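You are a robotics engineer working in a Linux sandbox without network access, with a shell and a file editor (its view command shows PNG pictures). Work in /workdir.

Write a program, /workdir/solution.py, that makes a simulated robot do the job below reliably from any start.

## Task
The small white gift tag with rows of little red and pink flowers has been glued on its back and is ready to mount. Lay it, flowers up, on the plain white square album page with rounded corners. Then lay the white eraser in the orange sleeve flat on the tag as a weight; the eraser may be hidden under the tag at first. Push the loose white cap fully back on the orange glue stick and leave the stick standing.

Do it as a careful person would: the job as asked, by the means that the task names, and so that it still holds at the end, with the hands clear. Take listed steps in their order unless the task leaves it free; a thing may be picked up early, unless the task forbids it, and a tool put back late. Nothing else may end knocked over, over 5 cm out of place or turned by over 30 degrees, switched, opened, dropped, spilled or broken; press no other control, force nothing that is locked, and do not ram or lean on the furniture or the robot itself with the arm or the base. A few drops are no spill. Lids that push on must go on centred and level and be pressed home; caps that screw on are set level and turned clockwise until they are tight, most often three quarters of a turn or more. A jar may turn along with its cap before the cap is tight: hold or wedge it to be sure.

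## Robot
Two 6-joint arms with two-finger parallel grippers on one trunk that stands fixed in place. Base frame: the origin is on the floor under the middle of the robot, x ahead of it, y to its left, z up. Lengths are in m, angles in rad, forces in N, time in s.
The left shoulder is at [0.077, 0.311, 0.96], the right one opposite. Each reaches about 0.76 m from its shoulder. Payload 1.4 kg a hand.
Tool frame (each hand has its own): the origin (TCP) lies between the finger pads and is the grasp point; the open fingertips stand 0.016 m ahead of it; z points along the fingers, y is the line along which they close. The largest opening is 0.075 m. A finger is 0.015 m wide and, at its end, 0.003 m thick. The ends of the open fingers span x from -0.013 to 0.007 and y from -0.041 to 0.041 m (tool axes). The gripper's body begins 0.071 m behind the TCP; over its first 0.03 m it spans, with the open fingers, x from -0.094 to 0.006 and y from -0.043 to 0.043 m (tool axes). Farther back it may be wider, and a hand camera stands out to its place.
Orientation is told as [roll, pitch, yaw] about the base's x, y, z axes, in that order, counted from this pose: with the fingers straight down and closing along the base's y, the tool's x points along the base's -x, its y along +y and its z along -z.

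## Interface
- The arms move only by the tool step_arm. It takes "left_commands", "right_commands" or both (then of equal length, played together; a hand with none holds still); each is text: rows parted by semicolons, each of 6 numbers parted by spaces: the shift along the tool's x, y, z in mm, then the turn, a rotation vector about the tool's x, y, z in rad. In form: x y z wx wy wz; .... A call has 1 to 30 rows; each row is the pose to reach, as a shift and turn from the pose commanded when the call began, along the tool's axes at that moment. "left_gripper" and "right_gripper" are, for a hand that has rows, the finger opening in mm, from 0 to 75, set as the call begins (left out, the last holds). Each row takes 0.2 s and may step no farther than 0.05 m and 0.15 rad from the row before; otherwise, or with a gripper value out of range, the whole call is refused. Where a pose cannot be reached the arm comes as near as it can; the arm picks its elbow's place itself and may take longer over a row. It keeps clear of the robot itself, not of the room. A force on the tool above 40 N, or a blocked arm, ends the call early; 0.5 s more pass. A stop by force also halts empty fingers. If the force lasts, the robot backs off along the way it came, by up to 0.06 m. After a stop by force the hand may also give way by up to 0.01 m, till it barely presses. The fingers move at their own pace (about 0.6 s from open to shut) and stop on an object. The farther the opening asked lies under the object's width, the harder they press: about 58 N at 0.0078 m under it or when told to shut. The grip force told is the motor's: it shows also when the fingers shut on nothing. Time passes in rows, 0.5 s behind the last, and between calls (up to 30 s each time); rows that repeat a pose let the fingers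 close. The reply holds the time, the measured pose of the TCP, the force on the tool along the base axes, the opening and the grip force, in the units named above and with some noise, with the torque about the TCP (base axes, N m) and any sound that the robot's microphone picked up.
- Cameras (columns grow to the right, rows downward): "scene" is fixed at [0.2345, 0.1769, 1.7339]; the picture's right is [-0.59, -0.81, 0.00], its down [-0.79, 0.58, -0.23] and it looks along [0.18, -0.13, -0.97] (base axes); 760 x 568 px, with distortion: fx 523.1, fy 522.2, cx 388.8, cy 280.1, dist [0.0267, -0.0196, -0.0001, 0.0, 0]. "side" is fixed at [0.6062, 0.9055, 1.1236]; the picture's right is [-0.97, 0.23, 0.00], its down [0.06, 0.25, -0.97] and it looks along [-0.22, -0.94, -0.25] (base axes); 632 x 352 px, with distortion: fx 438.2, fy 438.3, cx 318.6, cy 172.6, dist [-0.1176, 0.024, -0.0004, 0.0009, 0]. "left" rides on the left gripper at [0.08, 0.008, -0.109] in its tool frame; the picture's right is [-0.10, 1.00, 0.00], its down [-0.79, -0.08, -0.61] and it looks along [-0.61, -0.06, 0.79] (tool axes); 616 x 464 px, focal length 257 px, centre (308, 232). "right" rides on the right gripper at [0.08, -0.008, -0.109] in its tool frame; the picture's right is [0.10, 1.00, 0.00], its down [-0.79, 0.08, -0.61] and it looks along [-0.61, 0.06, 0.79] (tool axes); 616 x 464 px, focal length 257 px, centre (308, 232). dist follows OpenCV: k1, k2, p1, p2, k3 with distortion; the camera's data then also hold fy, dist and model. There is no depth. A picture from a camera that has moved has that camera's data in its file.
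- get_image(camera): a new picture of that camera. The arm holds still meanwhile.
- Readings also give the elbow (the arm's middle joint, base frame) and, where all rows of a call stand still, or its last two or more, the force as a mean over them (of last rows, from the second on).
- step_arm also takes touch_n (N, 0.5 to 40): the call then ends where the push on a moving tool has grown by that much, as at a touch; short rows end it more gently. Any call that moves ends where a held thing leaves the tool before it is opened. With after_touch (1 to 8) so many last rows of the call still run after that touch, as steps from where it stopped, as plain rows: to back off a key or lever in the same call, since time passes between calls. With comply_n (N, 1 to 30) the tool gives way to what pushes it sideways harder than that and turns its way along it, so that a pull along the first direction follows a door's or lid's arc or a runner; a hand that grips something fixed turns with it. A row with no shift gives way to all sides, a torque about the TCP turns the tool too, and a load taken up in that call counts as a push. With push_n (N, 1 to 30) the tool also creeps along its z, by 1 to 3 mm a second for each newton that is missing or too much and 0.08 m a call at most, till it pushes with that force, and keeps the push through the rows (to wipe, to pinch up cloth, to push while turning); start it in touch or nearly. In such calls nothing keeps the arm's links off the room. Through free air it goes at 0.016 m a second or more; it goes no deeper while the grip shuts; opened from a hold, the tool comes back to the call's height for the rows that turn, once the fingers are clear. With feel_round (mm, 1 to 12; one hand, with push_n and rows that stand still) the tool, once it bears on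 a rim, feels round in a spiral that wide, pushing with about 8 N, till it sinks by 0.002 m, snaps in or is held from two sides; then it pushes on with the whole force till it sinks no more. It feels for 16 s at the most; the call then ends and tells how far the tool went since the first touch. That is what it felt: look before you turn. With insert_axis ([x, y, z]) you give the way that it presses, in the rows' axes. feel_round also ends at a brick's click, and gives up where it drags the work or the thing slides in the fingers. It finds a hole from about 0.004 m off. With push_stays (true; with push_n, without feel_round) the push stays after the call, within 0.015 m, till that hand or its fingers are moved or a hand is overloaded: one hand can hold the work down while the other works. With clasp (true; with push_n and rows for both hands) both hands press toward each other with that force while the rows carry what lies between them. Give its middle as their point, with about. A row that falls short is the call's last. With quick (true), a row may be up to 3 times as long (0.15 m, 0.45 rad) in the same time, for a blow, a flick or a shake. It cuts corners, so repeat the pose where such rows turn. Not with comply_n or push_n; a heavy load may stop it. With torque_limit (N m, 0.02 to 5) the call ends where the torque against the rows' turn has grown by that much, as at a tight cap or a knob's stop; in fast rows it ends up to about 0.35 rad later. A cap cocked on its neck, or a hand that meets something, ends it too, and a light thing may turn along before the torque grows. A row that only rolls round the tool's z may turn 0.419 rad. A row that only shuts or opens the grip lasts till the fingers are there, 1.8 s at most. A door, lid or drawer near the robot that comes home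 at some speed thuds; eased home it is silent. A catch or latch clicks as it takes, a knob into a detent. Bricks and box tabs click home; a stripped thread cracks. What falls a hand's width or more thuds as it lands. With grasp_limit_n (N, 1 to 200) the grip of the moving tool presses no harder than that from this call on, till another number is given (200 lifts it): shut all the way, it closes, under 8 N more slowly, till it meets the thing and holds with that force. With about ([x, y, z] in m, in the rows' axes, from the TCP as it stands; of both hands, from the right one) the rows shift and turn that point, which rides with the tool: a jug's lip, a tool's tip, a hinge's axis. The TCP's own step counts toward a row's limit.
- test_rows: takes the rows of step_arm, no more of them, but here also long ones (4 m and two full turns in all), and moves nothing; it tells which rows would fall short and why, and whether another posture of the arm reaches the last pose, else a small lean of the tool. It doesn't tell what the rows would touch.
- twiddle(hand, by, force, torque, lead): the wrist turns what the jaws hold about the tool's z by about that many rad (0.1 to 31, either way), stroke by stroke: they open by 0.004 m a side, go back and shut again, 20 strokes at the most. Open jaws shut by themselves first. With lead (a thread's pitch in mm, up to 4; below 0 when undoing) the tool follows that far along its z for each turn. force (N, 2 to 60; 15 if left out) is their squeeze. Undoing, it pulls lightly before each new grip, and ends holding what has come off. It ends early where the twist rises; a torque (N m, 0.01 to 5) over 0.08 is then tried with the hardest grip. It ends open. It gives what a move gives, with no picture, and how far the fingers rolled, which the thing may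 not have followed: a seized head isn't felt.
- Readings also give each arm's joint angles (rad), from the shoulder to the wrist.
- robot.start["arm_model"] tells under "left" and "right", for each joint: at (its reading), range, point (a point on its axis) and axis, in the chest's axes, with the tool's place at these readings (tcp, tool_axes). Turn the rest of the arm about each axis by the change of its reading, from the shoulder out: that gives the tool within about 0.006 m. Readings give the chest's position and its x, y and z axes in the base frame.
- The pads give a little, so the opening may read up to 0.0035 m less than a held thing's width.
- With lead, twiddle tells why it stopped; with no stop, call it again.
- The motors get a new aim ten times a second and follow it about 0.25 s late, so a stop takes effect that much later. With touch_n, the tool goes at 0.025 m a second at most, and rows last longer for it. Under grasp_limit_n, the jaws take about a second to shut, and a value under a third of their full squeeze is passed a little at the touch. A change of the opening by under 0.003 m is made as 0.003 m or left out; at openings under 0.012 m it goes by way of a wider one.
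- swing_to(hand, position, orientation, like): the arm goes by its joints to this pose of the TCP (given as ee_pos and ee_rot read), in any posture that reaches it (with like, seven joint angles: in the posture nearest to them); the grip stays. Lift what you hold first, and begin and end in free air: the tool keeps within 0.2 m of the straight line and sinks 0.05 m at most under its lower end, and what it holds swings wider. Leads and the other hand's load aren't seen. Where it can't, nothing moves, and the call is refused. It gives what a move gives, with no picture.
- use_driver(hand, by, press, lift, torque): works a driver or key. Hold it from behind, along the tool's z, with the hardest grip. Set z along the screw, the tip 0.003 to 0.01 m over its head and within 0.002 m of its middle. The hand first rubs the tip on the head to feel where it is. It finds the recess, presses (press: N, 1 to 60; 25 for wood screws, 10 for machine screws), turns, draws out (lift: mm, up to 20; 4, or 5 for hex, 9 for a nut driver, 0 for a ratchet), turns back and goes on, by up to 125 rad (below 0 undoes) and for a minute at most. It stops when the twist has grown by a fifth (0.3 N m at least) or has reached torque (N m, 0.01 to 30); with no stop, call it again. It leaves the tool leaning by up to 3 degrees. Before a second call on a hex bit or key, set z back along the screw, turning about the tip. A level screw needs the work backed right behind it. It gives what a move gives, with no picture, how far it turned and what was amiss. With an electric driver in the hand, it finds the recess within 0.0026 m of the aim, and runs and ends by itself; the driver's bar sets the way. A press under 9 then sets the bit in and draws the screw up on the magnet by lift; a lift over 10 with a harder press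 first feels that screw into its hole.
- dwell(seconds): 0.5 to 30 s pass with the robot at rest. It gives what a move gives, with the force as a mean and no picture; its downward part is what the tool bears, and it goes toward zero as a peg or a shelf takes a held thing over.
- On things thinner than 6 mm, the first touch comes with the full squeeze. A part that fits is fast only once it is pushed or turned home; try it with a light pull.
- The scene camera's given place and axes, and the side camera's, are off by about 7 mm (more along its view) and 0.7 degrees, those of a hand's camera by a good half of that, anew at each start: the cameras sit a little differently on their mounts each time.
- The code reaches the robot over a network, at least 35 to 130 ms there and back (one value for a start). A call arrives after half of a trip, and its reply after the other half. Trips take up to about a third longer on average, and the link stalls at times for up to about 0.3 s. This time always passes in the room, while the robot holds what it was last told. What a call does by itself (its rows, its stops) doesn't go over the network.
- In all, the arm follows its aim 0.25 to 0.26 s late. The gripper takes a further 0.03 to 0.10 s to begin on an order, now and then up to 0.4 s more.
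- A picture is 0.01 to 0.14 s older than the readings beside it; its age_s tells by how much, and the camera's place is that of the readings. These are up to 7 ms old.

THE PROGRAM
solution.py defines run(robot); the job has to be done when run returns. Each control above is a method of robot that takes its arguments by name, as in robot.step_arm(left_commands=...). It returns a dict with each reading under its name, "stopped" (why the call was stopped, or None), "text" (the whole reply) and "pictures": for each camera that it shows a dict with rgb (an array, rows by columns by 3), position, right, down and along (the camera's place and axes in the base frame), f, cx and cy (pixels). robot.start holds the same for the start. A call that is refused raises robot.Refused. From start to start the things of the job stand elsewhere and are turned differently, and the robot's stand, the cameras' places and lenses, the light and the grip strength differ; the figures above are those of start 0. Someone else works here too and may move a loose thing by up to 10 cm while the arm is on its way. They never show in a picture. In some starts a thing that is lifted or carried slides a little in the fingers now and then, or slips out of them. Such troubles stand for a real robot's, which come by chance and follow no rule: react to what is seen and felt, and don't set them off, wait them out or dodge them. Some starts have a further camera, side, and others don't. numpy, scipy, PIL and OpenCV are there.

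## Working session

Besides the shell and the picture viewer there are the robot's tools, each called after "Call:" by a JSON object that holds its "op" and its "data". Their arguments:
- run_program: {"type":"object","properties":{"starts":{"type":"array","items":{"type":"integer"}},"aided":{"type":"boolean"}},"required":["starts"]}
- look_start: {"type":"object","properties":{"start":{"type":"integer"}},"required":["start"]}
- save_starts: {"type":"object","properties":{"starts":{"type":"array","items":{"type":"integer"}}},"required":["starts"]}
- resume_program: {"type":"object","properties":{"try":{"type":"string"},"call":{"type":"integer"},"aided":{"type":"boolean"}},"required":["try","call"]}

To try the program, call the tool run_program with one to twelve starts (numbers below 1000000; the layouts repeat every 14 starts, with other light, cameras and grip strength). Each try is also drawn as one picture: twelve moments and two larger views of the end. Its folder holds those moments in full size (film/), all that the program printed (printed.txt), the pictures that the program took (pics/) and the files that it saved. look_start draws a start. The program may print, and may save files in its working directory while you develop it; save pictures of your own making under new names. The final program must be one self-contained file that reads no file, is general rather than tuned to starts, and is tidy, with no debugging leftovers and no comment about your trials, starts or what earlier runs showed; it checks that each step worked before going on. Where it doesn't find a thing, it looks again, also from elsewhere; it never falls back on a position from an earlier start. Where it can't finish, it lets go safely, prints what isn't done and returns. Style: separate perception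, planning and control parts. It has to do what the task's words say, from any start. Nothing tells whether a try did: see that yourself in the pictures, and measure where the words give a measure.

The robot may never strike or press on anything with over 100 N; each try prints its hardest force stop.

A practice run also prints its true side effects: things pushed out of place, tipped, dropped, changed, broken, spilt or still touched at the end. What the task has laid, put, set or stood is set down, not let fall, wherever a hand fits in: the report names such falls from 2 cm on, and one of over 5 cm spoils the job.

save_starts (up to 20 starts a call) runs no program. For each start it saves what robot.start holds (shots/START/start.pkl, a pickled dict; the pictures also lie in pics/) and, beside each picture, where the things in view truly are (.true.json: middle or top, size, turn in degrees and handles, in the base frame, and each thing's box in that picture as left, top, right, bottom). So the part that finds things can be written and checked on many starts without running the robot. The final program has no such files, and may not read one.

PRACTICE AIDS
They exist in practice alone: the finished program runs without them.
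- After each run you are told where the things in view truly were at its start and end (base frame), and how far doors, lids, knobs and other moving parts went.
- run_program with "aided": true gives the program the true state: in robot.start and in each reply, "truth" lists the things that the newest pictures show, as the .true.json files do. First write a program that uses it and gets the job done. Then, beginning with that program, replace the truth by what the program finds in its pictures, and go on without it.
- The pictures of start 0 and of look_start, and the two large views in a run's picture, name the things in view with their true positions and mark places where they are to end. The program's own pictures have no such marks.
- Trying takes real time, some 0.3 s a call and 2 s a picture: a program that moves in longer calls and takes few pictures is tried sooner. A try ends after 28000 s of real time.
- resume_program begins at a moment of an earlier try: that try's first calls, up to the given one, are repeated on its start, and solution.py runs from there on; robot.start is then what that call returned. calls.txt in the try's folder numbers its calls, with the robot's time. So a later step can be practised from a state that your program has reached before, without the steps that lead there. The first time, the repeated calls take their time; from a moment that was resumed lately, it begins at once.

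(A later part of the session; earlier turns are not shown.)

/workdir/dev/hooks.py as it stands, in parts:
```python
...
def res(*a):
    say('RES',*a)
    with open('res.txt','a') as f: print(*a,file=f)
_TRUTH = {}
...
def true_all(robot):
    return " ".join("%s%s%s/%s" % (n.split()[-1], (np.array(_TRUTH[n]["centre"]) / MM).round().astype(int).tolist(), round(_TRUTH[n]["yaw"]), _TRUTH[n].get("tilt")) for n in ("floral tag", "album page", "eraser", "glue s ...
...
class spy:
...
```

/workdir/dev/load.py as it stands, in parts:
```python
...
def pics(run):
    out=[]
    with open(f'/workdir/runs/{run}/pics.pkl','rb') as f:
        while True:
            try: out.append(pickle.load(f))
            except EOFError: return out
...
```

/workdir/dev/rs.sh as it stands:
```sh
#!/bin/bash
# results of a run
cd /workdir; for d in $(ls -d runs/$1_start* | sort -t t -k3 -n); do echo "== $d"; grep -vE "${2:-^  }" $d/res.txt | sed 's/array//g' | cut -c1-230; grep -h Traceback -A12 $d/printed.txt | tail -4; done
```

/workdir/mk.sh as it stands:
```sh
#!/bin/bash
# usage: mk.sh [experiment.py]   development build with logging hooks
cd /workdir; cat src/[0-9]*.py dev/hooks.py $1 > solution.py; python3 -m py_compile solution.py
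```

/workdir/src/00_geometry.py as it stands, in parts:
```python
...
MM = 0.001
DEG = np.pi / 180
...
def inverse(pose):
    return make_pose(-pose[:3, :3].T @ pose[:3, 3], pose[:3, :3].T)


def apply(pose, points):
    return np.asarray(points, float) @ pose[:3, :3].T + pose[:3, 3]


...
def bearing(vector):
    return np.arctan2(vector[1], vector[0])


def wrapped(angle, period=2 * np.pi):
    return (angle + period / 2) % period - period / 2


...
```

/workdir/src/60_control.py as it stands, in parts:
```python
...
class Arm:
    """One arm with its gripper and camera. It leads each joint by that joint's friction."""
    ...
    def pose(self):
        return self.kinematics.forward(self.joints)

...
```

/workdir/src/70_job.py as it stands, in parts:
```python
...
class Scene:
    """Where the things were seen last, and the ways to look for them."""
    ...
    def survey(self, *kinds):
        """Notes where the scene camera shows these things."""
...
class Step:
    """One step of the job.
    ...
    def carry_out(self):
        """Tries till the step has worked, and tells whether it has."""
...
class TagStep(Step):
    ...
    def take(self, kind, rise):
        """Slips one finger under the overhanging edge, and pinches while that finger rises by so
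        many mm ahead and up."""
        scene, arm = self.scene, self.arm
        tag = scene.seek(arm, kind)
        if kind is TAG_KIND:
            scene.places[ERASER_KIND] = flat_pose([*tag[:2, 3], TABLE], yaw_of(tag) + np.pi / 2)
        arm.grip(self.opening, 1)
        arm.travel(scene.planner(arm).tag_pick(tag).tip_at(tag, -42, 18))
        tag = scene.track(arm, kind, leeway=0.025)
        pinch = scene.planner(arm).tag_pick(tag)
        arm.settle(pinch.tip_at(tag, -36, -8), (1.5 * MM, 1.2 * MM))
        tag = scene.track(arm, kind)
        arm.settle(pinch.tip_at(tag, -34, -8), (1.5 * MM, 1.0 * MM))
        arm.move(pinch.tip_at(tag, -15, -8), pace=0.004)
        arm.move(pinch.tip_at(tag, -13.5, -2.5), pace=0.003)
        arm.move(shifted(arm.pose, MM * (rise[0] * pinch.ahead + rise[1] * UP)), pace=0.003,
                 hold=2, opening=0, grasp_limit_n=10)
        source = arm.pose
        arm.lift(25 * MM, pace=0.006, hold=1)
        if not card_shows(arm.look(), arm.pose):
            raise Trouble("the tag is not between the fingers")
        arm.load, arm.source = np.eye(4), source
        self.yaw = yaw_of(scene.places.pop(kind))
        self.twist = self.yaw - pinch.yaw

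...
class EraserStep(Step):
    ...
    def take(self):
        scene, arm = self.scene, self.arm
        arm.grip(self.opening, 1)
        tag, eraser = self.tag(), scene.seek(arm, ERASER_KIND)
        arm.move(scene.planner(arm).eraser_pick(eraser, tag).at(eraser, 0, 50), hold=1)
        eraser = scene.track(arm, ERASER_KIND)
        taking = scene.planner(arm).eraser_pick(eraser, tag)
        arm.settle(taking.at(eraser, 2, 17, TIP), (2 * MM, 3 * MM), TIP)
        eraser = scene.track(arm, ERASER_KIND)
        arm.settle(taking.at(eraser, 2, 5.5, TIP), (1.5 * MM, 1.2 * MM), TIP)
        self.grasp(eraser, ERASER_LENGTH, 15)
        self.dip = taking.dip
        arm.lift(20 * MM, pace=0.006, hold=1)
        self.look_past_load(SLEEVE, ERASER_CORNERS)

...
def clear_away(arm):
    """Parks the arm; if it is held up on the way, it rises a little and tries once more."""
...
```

```bash
cd /workdir; for s in 3 13; do grep -B22 FLIP runs/058_start$s/dev.txt | cut -c1-170; echo; done; cat runs/058_start*/res.txt | grep '^T' | awk '$2~/T$/ && $2!~/drop/{print $3}' | sort -n | tr '\n' ' '
```

```text
    l t 113.0 p [529.5  77.1 786.1] lag [-0.3 -2.  -3.7] lead [  6.  17. -18.   9.   6.  -1.] F [-6.   3.2  0.5] w 61.5 g 11.7  
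    l t 114.2 p [530.8  76.7 786.7] lag [-1.5 -1.5 -4.3] lead [ 4. 10. -3. -1.  1.  1.] F [ 5.8 -1.7  0.2] w 61.7 g 5.9  
    l t 115.7 p [533.6  76.7 780.3] lag [ -4.7   0.9 -10.9] lead [ 1. 18.  7. -5. -4.  5.] F [1.6 0.9 2.4] w 61.8 g 5.5  
    l t 117.1 p [532.3  76.3 778.1] lag [-3.4  1.3 -8.7] lead [ 0. 18. -1.  3. -0.  4.] F [0.  0.5 2.2] w 67.8 g 0.1  
    PIC 23 left
RES T softT -0.6 5.5 70 ok [533.  68. 767.]
    l t 119.3 p [532.6  76.6 778. ] lag [-3.7  1.  -8.6] lead [-0. 18. -3.  5. -4.  4.] F [-0.8 -0.3  2.4] w 61.5 g 14.3  
    l t 120.5 p [530.8  77.4 783.3] lag [ 5.1 -2.3 14. ] lead [  0. -24.  -6.   2.   1.   0.] F [ 0.2  1.5 -2.8] w 61.5 g 14.3  
    l t 121.9 p [530.2  82.5 784.2] lag [ 4.2 -1.   9.3] lead [ -3. -16.  -4.  -1.  -5.  -2.] F [ 5.4 -2.5 -1.3] w 61.5 g 14.7  
    l t 122.8 p [530.1  78.2 783.7] lag [ 1.1 -1.9 -6.8] lead [  3.  24. -18.   1.   1.   2.] F [-3.8  1.5  2.1] w 61.5 g 15.4  
    l t 125.1 p [530.5  79.  783.9] lag [ 0.7 -2.7 -7. ] lead [  5.  24. -17.  -0.   2.   4.] F [ 0.2  0.1 -0.1] w 68.5 g 0.1  
    PIC 24 left
RES T drop 5.3 15.4 61 ok [532.  70. 767.]
    l t 126.1 p [529.6  78.1 777.3] lag [-2.3 -0.2 -6.6] lead [  1.  18. -11.  10.  -4.   1.] F [-8.   3.2  2.6] w 68.5 g 0.2  
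    l t 126.9 p [530.1  78.5 777.6] lag [-1.2  0.6 -5.2] lead [ -1.  16. -12.  12.  -4.   2.] F [-6.2  2.   0.9] w 68.5 g 0.0  
    l t 127.7 p [530.4  79.5 778.4] lag [ 0.7 -2.   1.3] lead [  1.   3. -11.   8.  -6.  -1.] F [-2.6  0.5 -0.6] w 68.5 g 0.1  
    l t 129.9 p [533.3  77.8 786.1] lag [-2.1 -0.4 -6.5] lead [ 2. 15. -4.  2. -1.  4.] F [-3.   2.2  1.8] w 61.3 g 10.2  
    l t 131.0 p [531.5  79.1 792.3] lag [ 5.  -2.7 12.4] lead [  1. -19. -10.   2.  -1.  -0.] F [-1.3 -0.1 -3.7] w 61.3 g 10.4  
    l t 132.4 p [536.   75.9 788.4] lag [-3.1 -0.4 -6.1] lead [  4.  19. -16.  17.   5.   5.] F [-7.3  2.9  1.8] w 61.3 g 10.1  
    l t 133.4 p [535.3  76.  785.8] lag [ -6.9   0.3 -16.5] lead [  5.  27.  13. -11.   1.   5.] F [3.4 0.3 5. ] w 61.3 g 10.3  
    l t 135.2 p [535.9  76.6 786.6] lag [ -7.5  -0.3 -17.3] lead [  6.  27.  16. -14.   0.   6.] F [-1.1  0.7  0.2] w 68.3 g 0.1  
    PIC 25 left
RES T hardT 4.9 10.3 70 FLIP [535.  71. 767.]

    l t 93.0 p [557.4  59.7 778.8] lag [ 1.7 -2.3  9.2] lead [  4. -27.  19. -14.   4.   3.] F [ 6.1 -3.2 -1.5] w 67.6 g 0.0  
    l t 93.8 p [557.1  59.8 778.4] lag [ 1.7 -2.1  9.1] lead [  2. -25.  16. -11.  -1.  -1.] F [ 4.4 -3.2 -1. ] w 67.6 g 0.1  
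    l t 94.6 p [557.1  59.6 778.5] lag [ 1.9 -2.2  9. ] lead [  1. -24.  14.  -9.  -3.   7.] F [ 5.3 -3.4 -0.9] w 67.6 g 0.0  
    l t 96.8 p [557.3  60.  778.8] lag [ 1.7 -2.6  8.7] lead [  2. -23.  14. -10.  -3.   8.] F [ 4.3 -1.7 -0.2] w 61.5 g 12.9  
    l t 98.0 p [556.3  61.7 784.5] lag [ 4.4 -3.5 14. ] lead [  2. -23.  -7.   2.   0.  -1.] F [-0.2 -0.3 -2.9] w 61.5 g 13.2  
    l t 99.2 p [565.   60.5 792.4] lag [ -3.    3.3 -10.2] lead [ -3.  26. -14.  12.  -1.  -5.] F [ 3.5 -2.4  2.5] w 61.5 g 13.0  
    l t 100.3 p [562.4  62.5 780.1] lag [-1.3  2.2 -6.4] lead [ -1.  32. -41.  26.   5.  -2.] F [ 9.7 -6.7  1.1] w 61.5 g 13.3  
    l t 101.3 p [562.2  62.  779.7] lag [-0.5  1.7 -2.9] lead [ -1.  -3.  18. -11.   3.  -2.] F [-10.6   5.4   1.4] w 61.5 g 12.8  
    l t 102.3 p [562.1  61.6 784.3] lag [4.9 0.3 8.8] lead [ -3.  -1. -31.  14.   3.  -2.] F [-10.3   3.8  -0.1] w 61.5 g 12.9  
    l t 103.7 p [563.4  61.8 787.5] lag [3.6 0.1 5.7] lead [ -2.   3. -28.  12.   3.  -1.] F [ 0.6  0.1 -0.3] w 68.5 g 0.1  
    PIC 22 left
RES T dropT 2.4 12.9 70 ok [562.  62. 767.]
    l t 104.9 p [558.7  61.8 778.3] lag [ 3.4 -4.4  9.8] lead [  5. -13.  -9.   1.   5.   3.] F [ 1.3 -0.5 -1.1] w 68.5 g 0.0  
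    l t 105.7 p [560.5  60.8 779.7] lag [-3.  -1.2 -7.4] lead [ 5. 16. -4.  1.  2. -0.] F [-8.4  6.   1.5] w 68.5 g 0.1  
    l t 106.5 p [560.5  59.7 780.8] lag [ 0.5 -2.2  4.1] lead [  3. -11.   7.  -5.   2.   7.] F [ 2.8 -1.  -0.8] w 68.5 g 0.2  
    l t 108.7 p [560.4  59.5 780.8] lag [ 0.6 -2.   4.1] lead [  3. -11.   7.  -6.   2.   6.] F [ 2.2 -0.5  0. ] w 61.3 g 9.9  
    l t 109.9 p [560.2  60.5 787.9] lag [ 3.5 -2.8 12.8] lead [  2. -23.  -1.  -1.   2.  -1.] F [ 0.2 -0.4 -2.5] w 61.3 g 9.4  
    l t 111.1 p [565.8  63.5 792.6] lag [ -3.1   2.4 -10.5] lead [ -1.   0.  40. -23.  -1.  -5.] F [ 4.1 -2.2  1.4] w 61.3 g 9.4  
    l t 112.3 p [561.6  66.3 783.8] lag [ 1.  -0.3 -1.8] lead [-1.  4.  0. -7. -2. -2.] F [-9.1  5.1  1.6] w 61.5 g 4.9  
    l t 113.3 p [564.3  62.  786.9] lag [ 2.  -2.   1.8] lead [  3.  -4.   3. -11.   4.   2.] F [ 4.1 -1.3 -0.4] w 61.5 g 4.7  
    l t 114.7 p [566.5  61.2 791.1] lag [-0.2 -1.2 -2.4] lead [  3. -13.  36. -28.   3.   2.] F [-1.1  1.3  0. ] w 67.6 g 0.1  
    PIC 23 left
RES T softT 5.0 4.7 70 FLIP [563.  65. 767.]

-3.0 -2.6 -2.5 -2.5 -2.1 -1.8 -1.7 -1.6 -1.6 -1.5 -1.5 -1.5 -1.5 -1.5 -1.4 -1.4 -1.3 -1.3 -1.2 -1.1 -1.1 -1.0 -0.9 -0.9 -0.8 -0.8 -0.7 -0.7 -0.7 -0.6 -0.6 -0.6 -0.6 -0.6 -0.5 -0.5 -0.5 -0.5 -0.5 -0.4 -0.3 -0.3 -0.3 -0.2 -0.2 -0.2 -0.2 -0.2 -0.2 -0.1 -0.1 0.1 0.2 0.3 0.4 0.6 0.8 0.9 0.9 1.6 2.2 4.9 5.0 
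```

```bash
cd /workdir; cat > dev/x17.py <<'E'

# a firmer grip on the eraser
_g=Step.grasp
EraserStep.grasp=lambda s,t,w,f:_g(s,t,w,40)
_l=Step.look_past_load
def lpl(s,*a):
    v=_l(s,*a); res('held',_TRUTH['eraser']['tilt'],round(np.arcsin(-s.arm.pose[2,2])/DEG),s.arm.raw['left_grip_force'],s.arm.opening); return v
EraserStep.look_past_load=lpl
def run(robot):
    robot = spy(robot)
    scene, left, right = Scene(robot), Arm(robot, "left"), Arm(robot, "right")
    clear_away(right); t=TagStep(scene, left); t.carry_out(); EraserStep(scene,left,t.laid).carry_out()
    clear_away(left); scene.survey()
E
./mk.sh dev/x17.py
```

```text
(no output)
```

Call:
{"op": "run_program", "data": {"starts": [40,49,18,108], "aided": true}}

```text
start 40: the program ran to its end; ended at 73 s after 64 calls; force stops 0; side effects: none; picture: runs/059_start40/film.png
truly, at the start (base frame, m): floral tag middle [0.549, 0.21, 0.772], turned -90.0 degrees; album page middle [0.674, -0.007, 0.76], turned -150.0 degrees; eraser middle [0.55, 0.21, 0.766], turned -90.0 degrees; glue stick middle [0.543, -0.143, 0.803], turned -72.0 degrees; glue stick cap middle [0.49, -0.2, 0.777], turned -90.0 degrees; glue core middle [0.543, -0.143, 0.823], slid to -0.0 (shut 0.0, open 0.012); glue stick knob middle [0.543, -0.143, 0.764], turned to -0.0 degrees (shut 0.0, open 720.0)
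truly, at the end (base frame, m): floral tag middle [0.674, -0.008, 0.761], turned -137.0 degrees; album page middle [0.674, -0.007, 0.76], turned -150.0 degrees; eraser middle [0.672, -0.008, 0.767], turned -123.0 degrees; glue stick middle [0.543, -0.143, 0.803], turned -72.0 degrees; glue stick cap middle [0.49, -0.2, 0.777], turned -90.0 degrees
truly, parts that move: glue core slides from 0 (shut) to 12 (open) mm: -0 at the start, -0 to -0 on the way, -0 at the end; glue stick knob turns from 0 (shut) to 720 (open) degrees: -0 at the start, -0 to -0 on the way, -0 at the end; clip jaw turns from 0 (shut) to 32 (open) degrees: 2 at the start, 2 to 2 on the way, 2 at the end; tag end turns from 0 (shut) to 80 (open) degrees: 0 at the start, 0 to 0 on the way, 0 at the end; tin lid turns from 0 (shut) to 115 (open) degrees: -0 at the start, -0 to -0 on the way, -0 at the end; booklet cover turns from 0 (shut) to 178 (open) degrees: -0 at the start, -0 to -0 on the way, -0 at the end; tag end turns from 0 (shut) to 80 (open) degrees: -0 at the start, -0 to -0 on the way, -0 at the end; tag end turns from 0 (shut) to 80 (open) degrees: 0 at the start, 0 to 0 on the way, -0 at the end

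start 49: the program ran to its end; ended at 83 s after 72 calls; force stops 0; side effects: none; picture: runs/059_start49/film.png
truly, at the start (base frame, m): floral tag middle [0.499, 0.21, 0.772], turned -90.0 degrees; album page middle [0.446, 0.028, 0.76], turned 34.0 degrees; eraser middle [0.5, 0.21, 0.766], turned -90.0 degrees; glue stick middle [0.515, -0.344, 0.803], turned -141.0 degrees; glue stick cap middle [0.44, -0.2, 0.777], turned -90.0 degrees; glue core middle [0.515, -0.344, 0.823], slid to -0.0 (shut 0.0, open 0.012); glue stick knob middle [0.515, -0.344, 0.764], turned to -0.0 degrees (shut 0.0, open 720.0)
truly, at the end (base frame, m): floral tag middle [0.447, 0.02, 0.761], turned -147.0 degrees; album page middle [0.446, 0.028, 0.76], turned 34.0 degrees; eraser middle [0.444, 0.018, 0.767], turned -147.0 degrees; glue stick middle [0.515, -0.344, 0.803], turned -141.0 degrees; glue core middle [0.515, -0.344, 0.823], slid to -0.0 (shut 0.0, open 0.012); glue stick knob middle [0.515, -0.344, 0.764], turned to -0.0 degrees (shut 0.0, open 720.0); glue stick cap middle [0.44, -0.2, 0.777], turned -90.0 degrees
truly, parts that move: glue core slides from 0 (shut) to 12 (open) mm: -0 at the start, -0 to -0 on the way, -0 at the end; glue stick knob turns from 0 (shut) to 720 (open) degrees: -0 at the start, -0 to -0 on the way, -0 at the end; tag end turns from 0 (shut) to 80 (open) degrees: 0 at the start, 0 to 0 on the way, 0 at the end; tin lid turns from 0 (shut) to 115 (open) degrees: -0 at the start, -0 to -0 on the way, -0 at the end; booklet cover turns from 0 (shut) to 178 (open) degrees: -0 at the start, -0 to -0 on the way, -0 at the end; tag end turns from 0 (shut) to 80 (open) degrees: -0 at the start, -0 to -0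 on the way, -0 at the end; tag end turns from 0 (shut) to 80 (open) degrees: 0 at the start, 0 to 0 on the way, 0 at the end; clip jaw turns from 0 (shut) to 32 (open) degrees: 2 at the start, 2 to 2 on the way, 2 at the end

start 18: the program ran to its end; ended at 75 s after 62 calls; force stops 0; side effects: none; picture: runs/059_start18/film.png
truly, at the start (base frame, m): floral tag middle [0.499, 0.21, 0.772], turned -90.0 degrees; album page middle [0.586, -0.077, 0.76], turned -80.0 degrees; eraser middle [0.5, 0.21, 0.766], turned -90.0 degrees; glue stick middle [0.453, -0.326, 0.803], turned -100.0 degrees; glue core middle [0.453, -0.326, 0.823], slid to -0.0 (shut 0.0, open 0.012); glue stick cap middle [0.44, -0.2, 0.777], turned -90.0 degrees; glue stick knob middle [0.453, -0.326, 0.764], turned to -0.0 degrees (shut 0.0, open 720.0); plain gift tag middle [0.683, 0.415, 0.76], turned 121.0 degrees
truly, at the end (base frame, m): floral tag middle [0.589, -0.084, 0.761], turned -149.0 degrees; album page middle [0.587, -0.079, 0.76], turned -80.0 degrees; eraser middle [0.585, -0.083, 0.767], turned -136.0 degrees; glue stick middle [0.453, -0.326, 0.803], turned -100.0 degrees; glue core middle [0.453, -0.326, 0.823], slid to -0.0 (shut 0.0, open 0.012); glue stick knob middle [0.453, -0.326, 0.764], turned to -0.0 degrees (shut 0.0, open 720.0); glue stick cap middle [0.44, -0.2, 0.777], turned -90.0 degrees
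truly, parts that move: glue core slides from 0 (shut) to 12 (open) mm: -0 at the start, -0 to -0 on the way, -0 at the end; glue stick knob turns from 0 (shut) to 720 (open) degrees: -0 at the start, -0 to -0 on the way, -0 at the end; tag end turns from 0 (shut) to 80 (open) degrees: 0 at the start, 0 to 0 on the way, 0 at the end; clip jaw turns from 0 (shut) to 32 (open) degrees: 2 at the start, 2 to 2 on the way, 2 at the end; tin lid turns from 0 (shut) to 115 (open) degrees: -0 at the start, -0 to -0 on the way, -0 at the end; booklet cover turns from 0 (shut) to 178 (open) degrees: -0 at the start, -0 to -0 on the way, -0 at the end; tag end turns from 0 (shut) to 80 (open) degrees: -0 at the start, -0 to -0 on the way, -0 at the end; tag end turns from 0 (shut) to 80 (open) degrees: 0 at the start, 0 to 0 on the way, 0 at the end

start 108: the program ran to its end; ended at 73 s after 64 calls; force stops 0; side effects: none; picture: runs/059_start108/film.png
truly, at the start (base frame, m): floral tag middle [0.499, 0.21, 0.772], turned -90.0 degrees; album page middle [0.482, -0.049, 0.76], turned 90.0 degrees; eraser middle [0.5, 0.21, 0.766], turned -90.0 degrees; glue stick middle [0.491, -0.258, 0.803], turned -103.0 degrees; glue core middle [0.491, -0.258, 0.823], slid to -0.0 (shut 0.0, open 0.012); glue stick cap middle [0.44, -0.2, 0.777], turned -90.0 degrees; glue stick knob middle [0.491, -0.258, 0.764], turned to -0.0 degrees (shut 0.0, open 720.0)
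truly, at the end (base frame, m): floral tag middle [0.487, -0.047, 0.761], turned -91.0 degrees; album page middle [0.482, -0.049, 0.76], turned 90.0 degrees; eraser middle [0.486, -0.049, 0.767], turned -90.0 degrees; glue stick middle [0.491, -0.258, 0.803], turned -103.0 degrees; glue core middle [0.491, -0.258, 0.823], slid to -0.0 (shut 0.0, open 0.012); glue stick knob middle [0.491, -0.258, 0.764], turned to -0.0 degrees (shut 0.0, open 720.0); glue stick cap middle [0.44, -0.2, 0.777], turned -90.0 degrees
truly, parts that move: glue core slides from 0 (shut) to 12 (open) mm: -0 at the start, -0 to -0 on the way, -0 at the end; glue stick knob turns from 0 (shut) to 720 (open) degrees: -0 at the start, -0 to -0 on the way, -0 at the end; tag end turns from 0 (shut) to 80 (open) degrees: 0 at the start, 0 to 0 on the way, 0 at the end; clip jaw turns from 0 (shut) to 32 (open) degrees: 2 at the start, 2 to 2 on the way, 2 at the end; tin lid turns from 0 (shut) to 115 (open) degrees: -0 at the start, -0 to -0 on the way, -0 at the end; tag end turns from 0 (shut) to 80 (open) degrees: 0 at the start, 0 to 0 on the way, 0 at the end; booklet cover turns from 0 (shut) to 178 (open) degrees: -0 at the start, -0 to -0 on the way, -0 at the end; tag end turns from 0 (shut) to 80 (open) degrees: -0 at the start, -0 to -0 on the way, -0 at the end
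```

```bash
cd /workdir; dev/rs.sh 059 '^  (seat|over|eraser z|capped)|^END' | sed "s/[(),']//g"
```

```text
== runs/059_start18
tag on page [-0.12 -6.93] 21 true [ 2. -5.  1.] -149.0 -80.0
  rests
held 1 42 33.7 0.0608
held 0 42 33.4 0.0608
held 1 42 33.6 0.0608
eraser [-1.62  3.07  1.46] true [-4.  1.  6.] -136.0 -149.0
== runs/059_start40
tag on page [-1.13 -2.22] 15 true [ 0. -1.  1.] -137.0 -150.0
held 0 37 35.1 0.0608
held 0 37 35.1 0.0608
held 1 38 34.9 0.0608
eraser [-0.1   1.74  1.8 ] true [-2.  0.  6.] -123.0 -137.0
== runs/059_start49
tag on page [-0.4  -9.72] -1 true [ 1. -8.  1.] -147.0 34.0
TROUBLE the eraser has moved tag[44720761]-147/0 page[44628760]34/0 eraser[513277766]-91/0 stick[515-344803]-141/0 cap[440-200777]-90/0
held 0 62 33.4 0.061
held 1 61 33.7 0.061
held 1 61 33.9 0.061
eraser [-1.41  1.46  1.87] true [-3. -2.  6.] -147.0 -147.0
== runs/059_start108
tag on page [4.65 0.25] 0 true [5. 2. 1.] -91.0 90.0
held 0 63 32.6 0.0608
held 1 61 33.0 0.0608
held 1 61 32.8 0.0608
eraser [-0.54  0.79  0.45] true [-1. -2.  6.] -90.0 -91.0
```

```bash
cd /workdir; sed -i 's/self.grasp(eraser, ERASER_LENGTH, 15)/self.grasp(eraser, ERASER_LENGTH, 40)/' src/70_job.py; cat > dev/tagheld.py <<'E'
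from load import *
for pat in sys.argv[1:]:
  for d in sorted(glob.glob(f'/workdir/runs/{pat}')):
    r=os.path.basename(d)
    try: P=pics(r)
    except Exception: continue
    row=[]
    for k,p in enumerate(P):
        t=p.get('truth',{}).get('floral tag')
        if p['side']=='left' and t and p['opening']<.006 and t['centre'][2]>.77:
            q=apply(inverse(p['tool']),t['centre'])/MM; row.append('(%d %d %d|%d)'%(*q.round(),round(wrapped(t['yaw']*DEG-bearing(p['tool'][:3,2]),np.pi/2)/DEG)))
    print(r,*row)
E
cd dev; python3 tagheld.py '056_*' '043_*'; cd ..; sed -i 's/hold=2, opening=0, grasp_limit_n=10)/hold=2, opening=0, grasp_limit_n=35)/' src/70_job.py; cat > dev/x18.py <<'E'

# only the tag step runs
def run(robot):
    robot = spy(robot)
    scene, left, right = Scene(robot), Arm(robot, "left"), Arm(robot, "right")
    clear_away(right); TagStep(scene, left).carry_out(); clear_away(left); scene.survey(); res("END", true_all(robot))
E
./mk.sh dev/x18.py
```

```text
056_start40 (0 0 33|0) (1 0 37|-1) (4 1 36|-1)
056_start41 (3 -1 30|1) (6 -2 31|0) (3 -2 29|-1)
056_start42 (-2 0 33|0) (-1 0 45|-1) (-4 3 42|-2)
056_start43 (11 -2 27|1) (12 -3 34|1) (9 2 32|1)
056_start44 (6 0 31|0) (6 -2 29|0) (7 -1 29|0)
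056_start45 (-1 -1 30|0) (1 -1 32|1) (0 1 31|0)
056_start46 (5 0 30|-1) (5 -4 27|0) (3 2 34|-1) (8 -1 32|-1) (6 0 33|-2) (3 -1 32|-2)
056_start47 (5 0 32|1) (6 -2 30|0) (7 1 30|0)
056_start48 (7 1 33|0) (11 -6 28|0) (11 -1 27|0)
056_start49 (3 0 31|-1) (3 -3 31|-1) (3 -1 31|-2)
056_start50 (8 1 36|2) (7 4 43|2) (3 4 40|1)
056_start51 (4 1 33|0) (9 -1 33|0) (6 2 32|-1)
043_start108 (0 1 34|0) (2 -1 37|-1) (1 -2 35|-1)
```

Call:
{"op": "run_program", "data": {"starts": [108,42,49,46,50,41], "aided": true}}

```text
start 108: the program ran to its end; ended at 43 s after 38 calls; force stops 0; side effects: none; picture: runs/060_start108/film.png
truly, at the start (base frame, m): floral tag middle [0.499, 0.21, 0.772], turned -90.0 degrees; album page middle [0.482, -0.049, 0.76], turned 90.0 degrees; eraser middle [0.5, 0.21, 0.766], turned -90.0 degrees; glue stick middle [0.491, -0.258, 0.803], turned -103.0 degrees; glue core middle [0.491, -0.258, 0.823], slid to -0.0 (shut 0.0, open 0.012); glue stick cap middle [0.44, -0.2, 0.777], turned -90.0 degrees; glue stick knob middle [0.491, -0.258, 0.764], turned to -0.0 degrees (shut 0.0, open 720.0)
truly, at the end (base frame, m): floral tag middle [0.483, -0.045, 0.761], turned -92.0 degrees; album page middle [0.482, -0.049, 0.76], turned 90.0 degrees; eraser middle [0.5, 0.21, 0.766], turned -90.0 degrees; glue stick middle [0.491, -0.258, 0.803], turned -103.0 degrees; glue core middle [0.491, -0.258, 0.823], slid to -0.0 (shut 0.0, open 0.012); glue stick knob middle [0.491, -0.258, 0.764], turned to -0.0 degrees (shut 0.0, open 720.0); glue stick cap middle [0.44, -0.2, 0.777], turned -90.0 degrees
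truly, parts that move: glue core slides from 0 (shut) to 12 (open) mm: -0 at the start, -0 to -0 on the way, -0 at the end; glue stick knob turns from 0 (shut) to 720 (open) degrees: -0 at the start, -0 to -0 on the way, -0 at the end; tag end turns from 0 (shut) to 80 (open) degrees: 0 at the start, 0 to 0 on the way, 0 at the end; clip jaw turns from 0 (shut) to 32 (open) degrees: 2 at the start, 2 to 2 on the way, 2 at the end; tin lid turns from 0 (shut) to 115 (open) degrees: -0 at the start, -0 to -0 on the way, -0 at the end; tag end turns from 0 (shut) to 80 (open) degrees: 0 at the start, 0 to 0 on the way, 0 at the end; booklet cover turns from 0 (shut) to 178 (open) degrees: -0 at the start, -0 to -0 on the way, -0 at the end; tag end turns from 0 (shut) to 80 (open) degrees: -0 at the start, -0 to -0 on the way, -0 at the end

start 42: the program ran to its end; ended at 43 s after 39 calls; force stops 0; side effects: none; picture: runs/060_start42/film.png
truly, at the start (base frame, m): floral tag middle [0.549, 0.26, 0.772], turned -90.0 degrees; album page middle [0.501, -0.004, 0.76], turned -84.0 degrees; eraser middle [0.55, 0.26, 0.766], turned -90.0 degrees; glue stick middle [0.564, -0.086, 0.803], turned 30.0 degrees; glue stick cap middle [0.49, -0.15, 0.777], turned -90.0 degrees; glue core middle [0.564, -0.086, 0.823], slid to -0.0 (shut 0.0, open 0.012); glue stick knob middle [0.564, -0.086, 0.764], turned to -0.0 degrees (shut 0.0, open 720.0)
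truly, at the end (base frame, m): floral tag middle [0.504, -0.002, 0.761], turned -83.0 degrees; album page middle [0.501, -0.004, 0.76], turned -84.0 degrees; eraser middle [0.55, 0.26, 0.766], turned -90.0 degrees; glue stick middle [0.564, -0.086, 0.803], turned 30.0 degrees; glue stick cap middle [0.49, -0.15, 0.777], turned -90.0 degrees
truly, parts that move: glue core slides from 0 (shut) to 12 (open) mm: -0 at the start, -0 to -0 on the way, -0 at the end; glue stick knob turns from 0 (shut) to 720 (open) degrees: -0 at the start, -0 to -0 on the way, -0 at the end; clip jaw turns from 0 (shut) to 32 (open) degrees: 2 at the start, 2 to 2 on the way, 2 at the end; tag end turns from 0 (shut) to 80 (open) degrees: 0 at the start, 0 to 0 on the way, 0 at the end; tin lid turns from 0 (shut) to 115 (open) degrees: -0 at the start, -0 to -0 on the way, -0 at the end; booklet cover turns from 0 (shut) to 178 (open) degrees: -0 at the start, -0 to -0 on the way, -0 at the end; tag end turns from 0 (shut) to 80 (open) degrees: 0 at the start, 0 to 0 on the way, 0 at the end; tag end turns from 0 (shut) to 80 (open) degrees: -0 at the start, -0 to -0 on the way, -0 at the end

start 49: the program ran to its end; ended at 44 s after 39 calls; force stops 0; side effects: none; picture: runs/060_start49/film.png
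truly, at the start (base frame, m): floral tag middle [0.499, 0.21, 0.772], turned -90.0 degrees; album page middle [0.446, 0.028, 0.76], turned 34.0 degrees; eraser middle [0.5, 0.21, 0.766], turned -90.0 degrees; glue stick middle [0.515, -0.344, 0.803], turned -141.0 degrees; glue stick cap middle [0.44, -0.2, 0.777], turned -90.0 degrees; glue core middle [0.515, -0.344, 0.823], slid to -0.0 (shut 0.0, open 0.012); glue stick knob middle [0.515, -0.344, 0.764], turned to -0.0 degrees (shut 0.0, open 720.0)
truly, at the end (base frame, m): floral tag middle [0.447, 0.025, 0.761], turned -147.0 degrees; album page middle [0.446, 0.028, 0.76], turned 34.0 degrees; eraser middle [0.5, 0.21, 0.766], turned -90.0 degrees; glue stick middle [0.515, -0.344, 0.803], turned -141.0 degrees; glue core middle [0.515, -0.344, 0.823], slid to -0.0 (shut 0.0, open 0.012); glue stick knob middle [0.515, -0.344, 0.764], turned to -0.0 degrees (shut 0.0, open 720.0); glue stick cap middle [0.44, -0.2, 0.777], turned -90.0 degrees
truly, parts that move: glue core slides from 0 (shut) to 12 (open) mm: -0 at the start, -0 to -0 on the way, -0 at the end; glue stick knob turns from 0 (shut) to 720 (open) degrees: -0 at the start, -0 to -0 on the way, -0 at the end; tag end turns from 0 (shut) to 80 (open) degrees: 0 at the start, 0 to 0 on the way, 0 at the end; tin lid turns from 0 (shut) to 115 (open) degrees: -0 at the start, -0 to -0 on the way, -0 at the end; booklet cover turns from 0 (shut) to 178 (open) degrees: -0 at the start, -0 to -0 on the way, -0 at the end; tag end turns from 0 (shut) to 80 (open) degrees: -0 at the start, -0 to -0 on the way, -0 at the end; tag end turns from 0 (shut) to 80 (open) degrees: 0 at the start, 0 to 0 on the way, 0 at the end; clip jaw turns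 from 0 (shut) to 32 (open) degrees: 2 at the start, 2 to 2 on the way, 2 at the end

start 46: the program ran to its end; ended at 48 s after 39 calls; force stops 0; side effects: none; picture: runs/060_start46/film.png
truly, at the start (base frame, m): floral tag middle [0.499, 0.21, 0.772], turned -90.0 degrees; album page middle [0.586, -0.077, 0.76], turned -80.0 degrees; eraser middle [0.5, 0.21, 0.766], turned -90.0 degrees; glue stick middle [0.453, -0.326, 0.803], turned -100.0 degrees; glue core middle [0.453, -0.326, 0.823], slid to -0.0 (shut 0.0, open 0.012); glue stick cap middle [0.44, -0.2, 0.777], turned -90.0 degrees; glue stick knob middle [0.453, -0.326, 0.764], turned to -0.0 degrees (shut 0.0, open 720.0); plain gift tag middle [0.683, 0.415, 0.76], turned 121.0 degrees
truly, at the end (base frame, m): floral tag middle [0.59, -0.074, 0.761], turned -93.0 degrees; album page middle [0.586, -0.077, 0.76], turned -80.0 degrees; eraser middle [0.5, 0.21, 0.766], turned -90.0 degrees; glue stick middle [0.453, -0.326, 0.803], turned -100.0 degrees; glue core middle [0.453, -0.326, 0.823], slid to -0.0 (shut 0.0, open 0.012); glue stick knob middle [0.453, -0.326, 0.764], turned to -0.0 degrees (shut 0.0, open 720.0); glue stick cap middle [0.44, -0.2, 0.777], turned -90.0 degrees
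truly, parts that move: glue core slides from 0 (shut) to 12 (open) mm: -0 at the start, -0 to -0 on the way, -0 at the end; glue stick knob turns from 0 (shut) to 720 (open) degrees: -0 at the start, -0 to -0 on the way, -0 at the end; clip jaw turns from 0 (shut) to 32 (open) degrees: 2 at the start, 2 to 2 on the way, 2 at the end; tag end turns from 0 (shut) to 80 (open) degrees: 0 at the start, 0 to 0 on the way, 0 at the end; tin lid turns from 0 (shut) to 115 (open) degrees: -0 at the start, -0 to -0 on the way, -0 at the end; booklet cover turns from 0 (shut) to 178 (open) degrees: -0 at the start, -0 to -0 on the way, -0 at the end; tag end turns from 0 (shut) to 80 (open) degrees: -0 at the start, -0 to -0 on the way, -0 at the end; tag end turns from 0 (shut) to 80 (open) degrees: 0 at the start, 0 to 0 on the way, 0 at the end

start 50: the program ran to its end; ended at 46 s after 46 calls; force stops 0; side effects: none; picture: runs/060_start50/film.png
truly, at the start (base frame, m): floral tag middle [0.549, 0.21, 0.772], turned -90.0 degrees; album page middle [0.571, 0.095, 0.76], turned 118.0 degrees; eraser middle [0.55, 0.21, 0.766], turned -90.0 degrees; glue stick middle [0.464, -0.254, 0.803], turned 128.0 degrees; glue core middle [0.464, -0.254, 0.823], slid to -0.0 (shut 0.0, open 0.012); glue stick cap middle [0.49, -0.2, 0.777], turned -90.0 degrees; glue stick knob middle [0.464, -0.254, 0.764], turned to -0.0 degrees (shut 0.0, open 720.0)
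truly, at the end (base frame, m): floral tag middle [0.579, 0.099, 0.761], turned -61.0 degrees; album page middle [0.571, 0.095, 0.76], turned 118.0 degrees; eraser middle [0.55, 0.21, 0.766], turned -90.0 degrees; glue stick middle [0.464, -0.254, 0.803], turned 128.0 degrees; glue core middle [0.464, -0.254, 0.823], slid to -0.0 (shut 0.0, open 0.012); glue stick knob middle [0.464, -0.254, 0.764], turned to -0.0 degrees (shut 0.0, open 720.0); glue stick cap middle [0.49, -0.2, 0.777], turned -90.0 degrees
truly, parts that move: glue core slides from 0 (shut) to 12 (open) mm: -0 at the start, -0 to -0 on the way, -0 at the end; glue stick knob turns from 0 (shut) to 720 (open) degrees: -0 at the start, -0 to -0 on the way, -0 at the end; clip jaw turns from 0 (shut) to 32 (open) degrees: 2 at the start, 2 to 2 on the way, 2 at the end; tag end turns from 0 (shut) to 80 (open) degrees: 0 at the start, 0 to 0 on the way, 0 at the end; tin lid turns from 0 (shut) to 115 (open) degrees: -0 at the start, -0 to -0 on the way, -0 at the end; booklet cover turns from 0 (shut) to 178 (open) degrees: -0 at the start, -0 to -0 on the way, -0 at the end; tag end turns from 0 (shut) to 80 (open) degrees: -0 at the start, -0 to -0 on the way, -0 at the end; tag end turns from 0 (shut) to 80 (open) degrees: 0 at the start, 0 to 0 on the way, 0 at the end

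start 41: the program ran to its end; ended at 44 s after 43 calls; force stops 0; side effects: none; picture: runs/060_start41/film.png
truly, at the start (base frame, m): floral tag middle [0.499, 0.21, 0.772], turned -90.0 degrees; album page middle [0.559, 0.062, 0.76], turned -159.0 degrees; eraser middle [0.5, 0.21, 0.766], turned -90.0 degrees; glue stick middle [0.61, -0.207, 0.803], turned -128.0 degrees; glue stick cap middle [0.44, -0.2, 0.777], turned -90.0 degrees; glue core middle [0.61, -0.207, 0.823], slid to -0.0 (shut 0.0, open 0.012); glue stick knob middle [0.61, -0.207, 0.764], turned to -0.0 degrees (shut 0.0, open 720.0)
truly, at the end (base frame, m): floral tag middle [0.561, 0.065, 0.761], turned -69.0 degrees; album page middle [0.559, 0.062, 0.76], turned -159.0 degrees; eraser middle [0.5, 0.21, 0.766], turned -90.0 degrees; glue stick middle [0.61, -0.207, 0.803], turned -128.0 degrees; glue stick cap middle [0.44, -0.2, 0.777], turned -90.0 degrees
truly, parts that move: glue core slides from 0 (shut) to 12 (open) mm: -0 at the start, -0 to -0 on the way, -0 at the end; glue stick knob turns from 0 (shut) to 720 (open) degrees: -0 at the start, -0 to -0 on the way, -0 at the end; clip jaw turns from 0 (shut) to 32 (open) degrees: 2 at the start, 2 to 2 on the way, 2 at the end; tag end turns from 0 (shut) to 80 (open) degrees: 0 at the start, 0 to 0 on the way, 0 at the end; tin lid turns from 0 (shut) to 115 (open) degrees: -0 at the start, -0 to -0 on the way, -0 at the end; booklet cover turns from 0 (shut) to 178 (open) degrees: -0 at the start, -0 to -0 on the way, -0 at the end; tag end turns from 0 (shut) to 80 (open) degrees: -0 at the start, -0 to -0 on the way, -0 at the end; tag end turns from 0 (shut) to 80 (open) degrees: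 0 at the start, 0 to 0 on the way, 0 at the end
```

```bash
cd /workdir; dev/rs.sh 060 '^  (seat|over|eraser z|capped)|^END' | sed "s/[(),']//g"; cd dev;  python3 tagheld.py '060_*'
```

```text
== runs/060_start41
tag on page [2.67 0.85] 1 true [2. 3. 1.] -69.0 -159.0
== runs/060_start42
tag on page [ 3.46 -0.88] 1 true [3. 2. 1.] -83.0 -84.0
== runs/060_start46
tag on page [4.3  0.25] -11 true [4. 3. 1.] -93.0 -80.0
== runs/060_start49
tag on page [-0.96 -3.91] -2 true [ 1. -3.  1.] -147.0 34.0
== runs/060_start50
tag on page [8.89 1.75] 1 true [8. 4. 1.] -61.0 118.0
== runs/060_start108
tag on page [0.45 1.65] 0 true [1. 4. 1.] -92.0 90.0
060_start108 (1 0 32|-1) (4 -1 34|-1) (2 -3 33|-1)
060_start41 (2 -1 28|0) (5 -1 29|-1) (2 -2 26|-1)
060_start42 (-3 0 32|1) (-1 0 37|1) (-4 3 35|1)
060_start46 (4 0 29|0) (3 -5 27|0) (6 -1 31|-1)
060_start49 (2 1 31|0) (3 -2 28|1) (2 -1 28|0)
060_start50 (7 2 33|1) (7 4 49|0) (3 3 46|-1)
```

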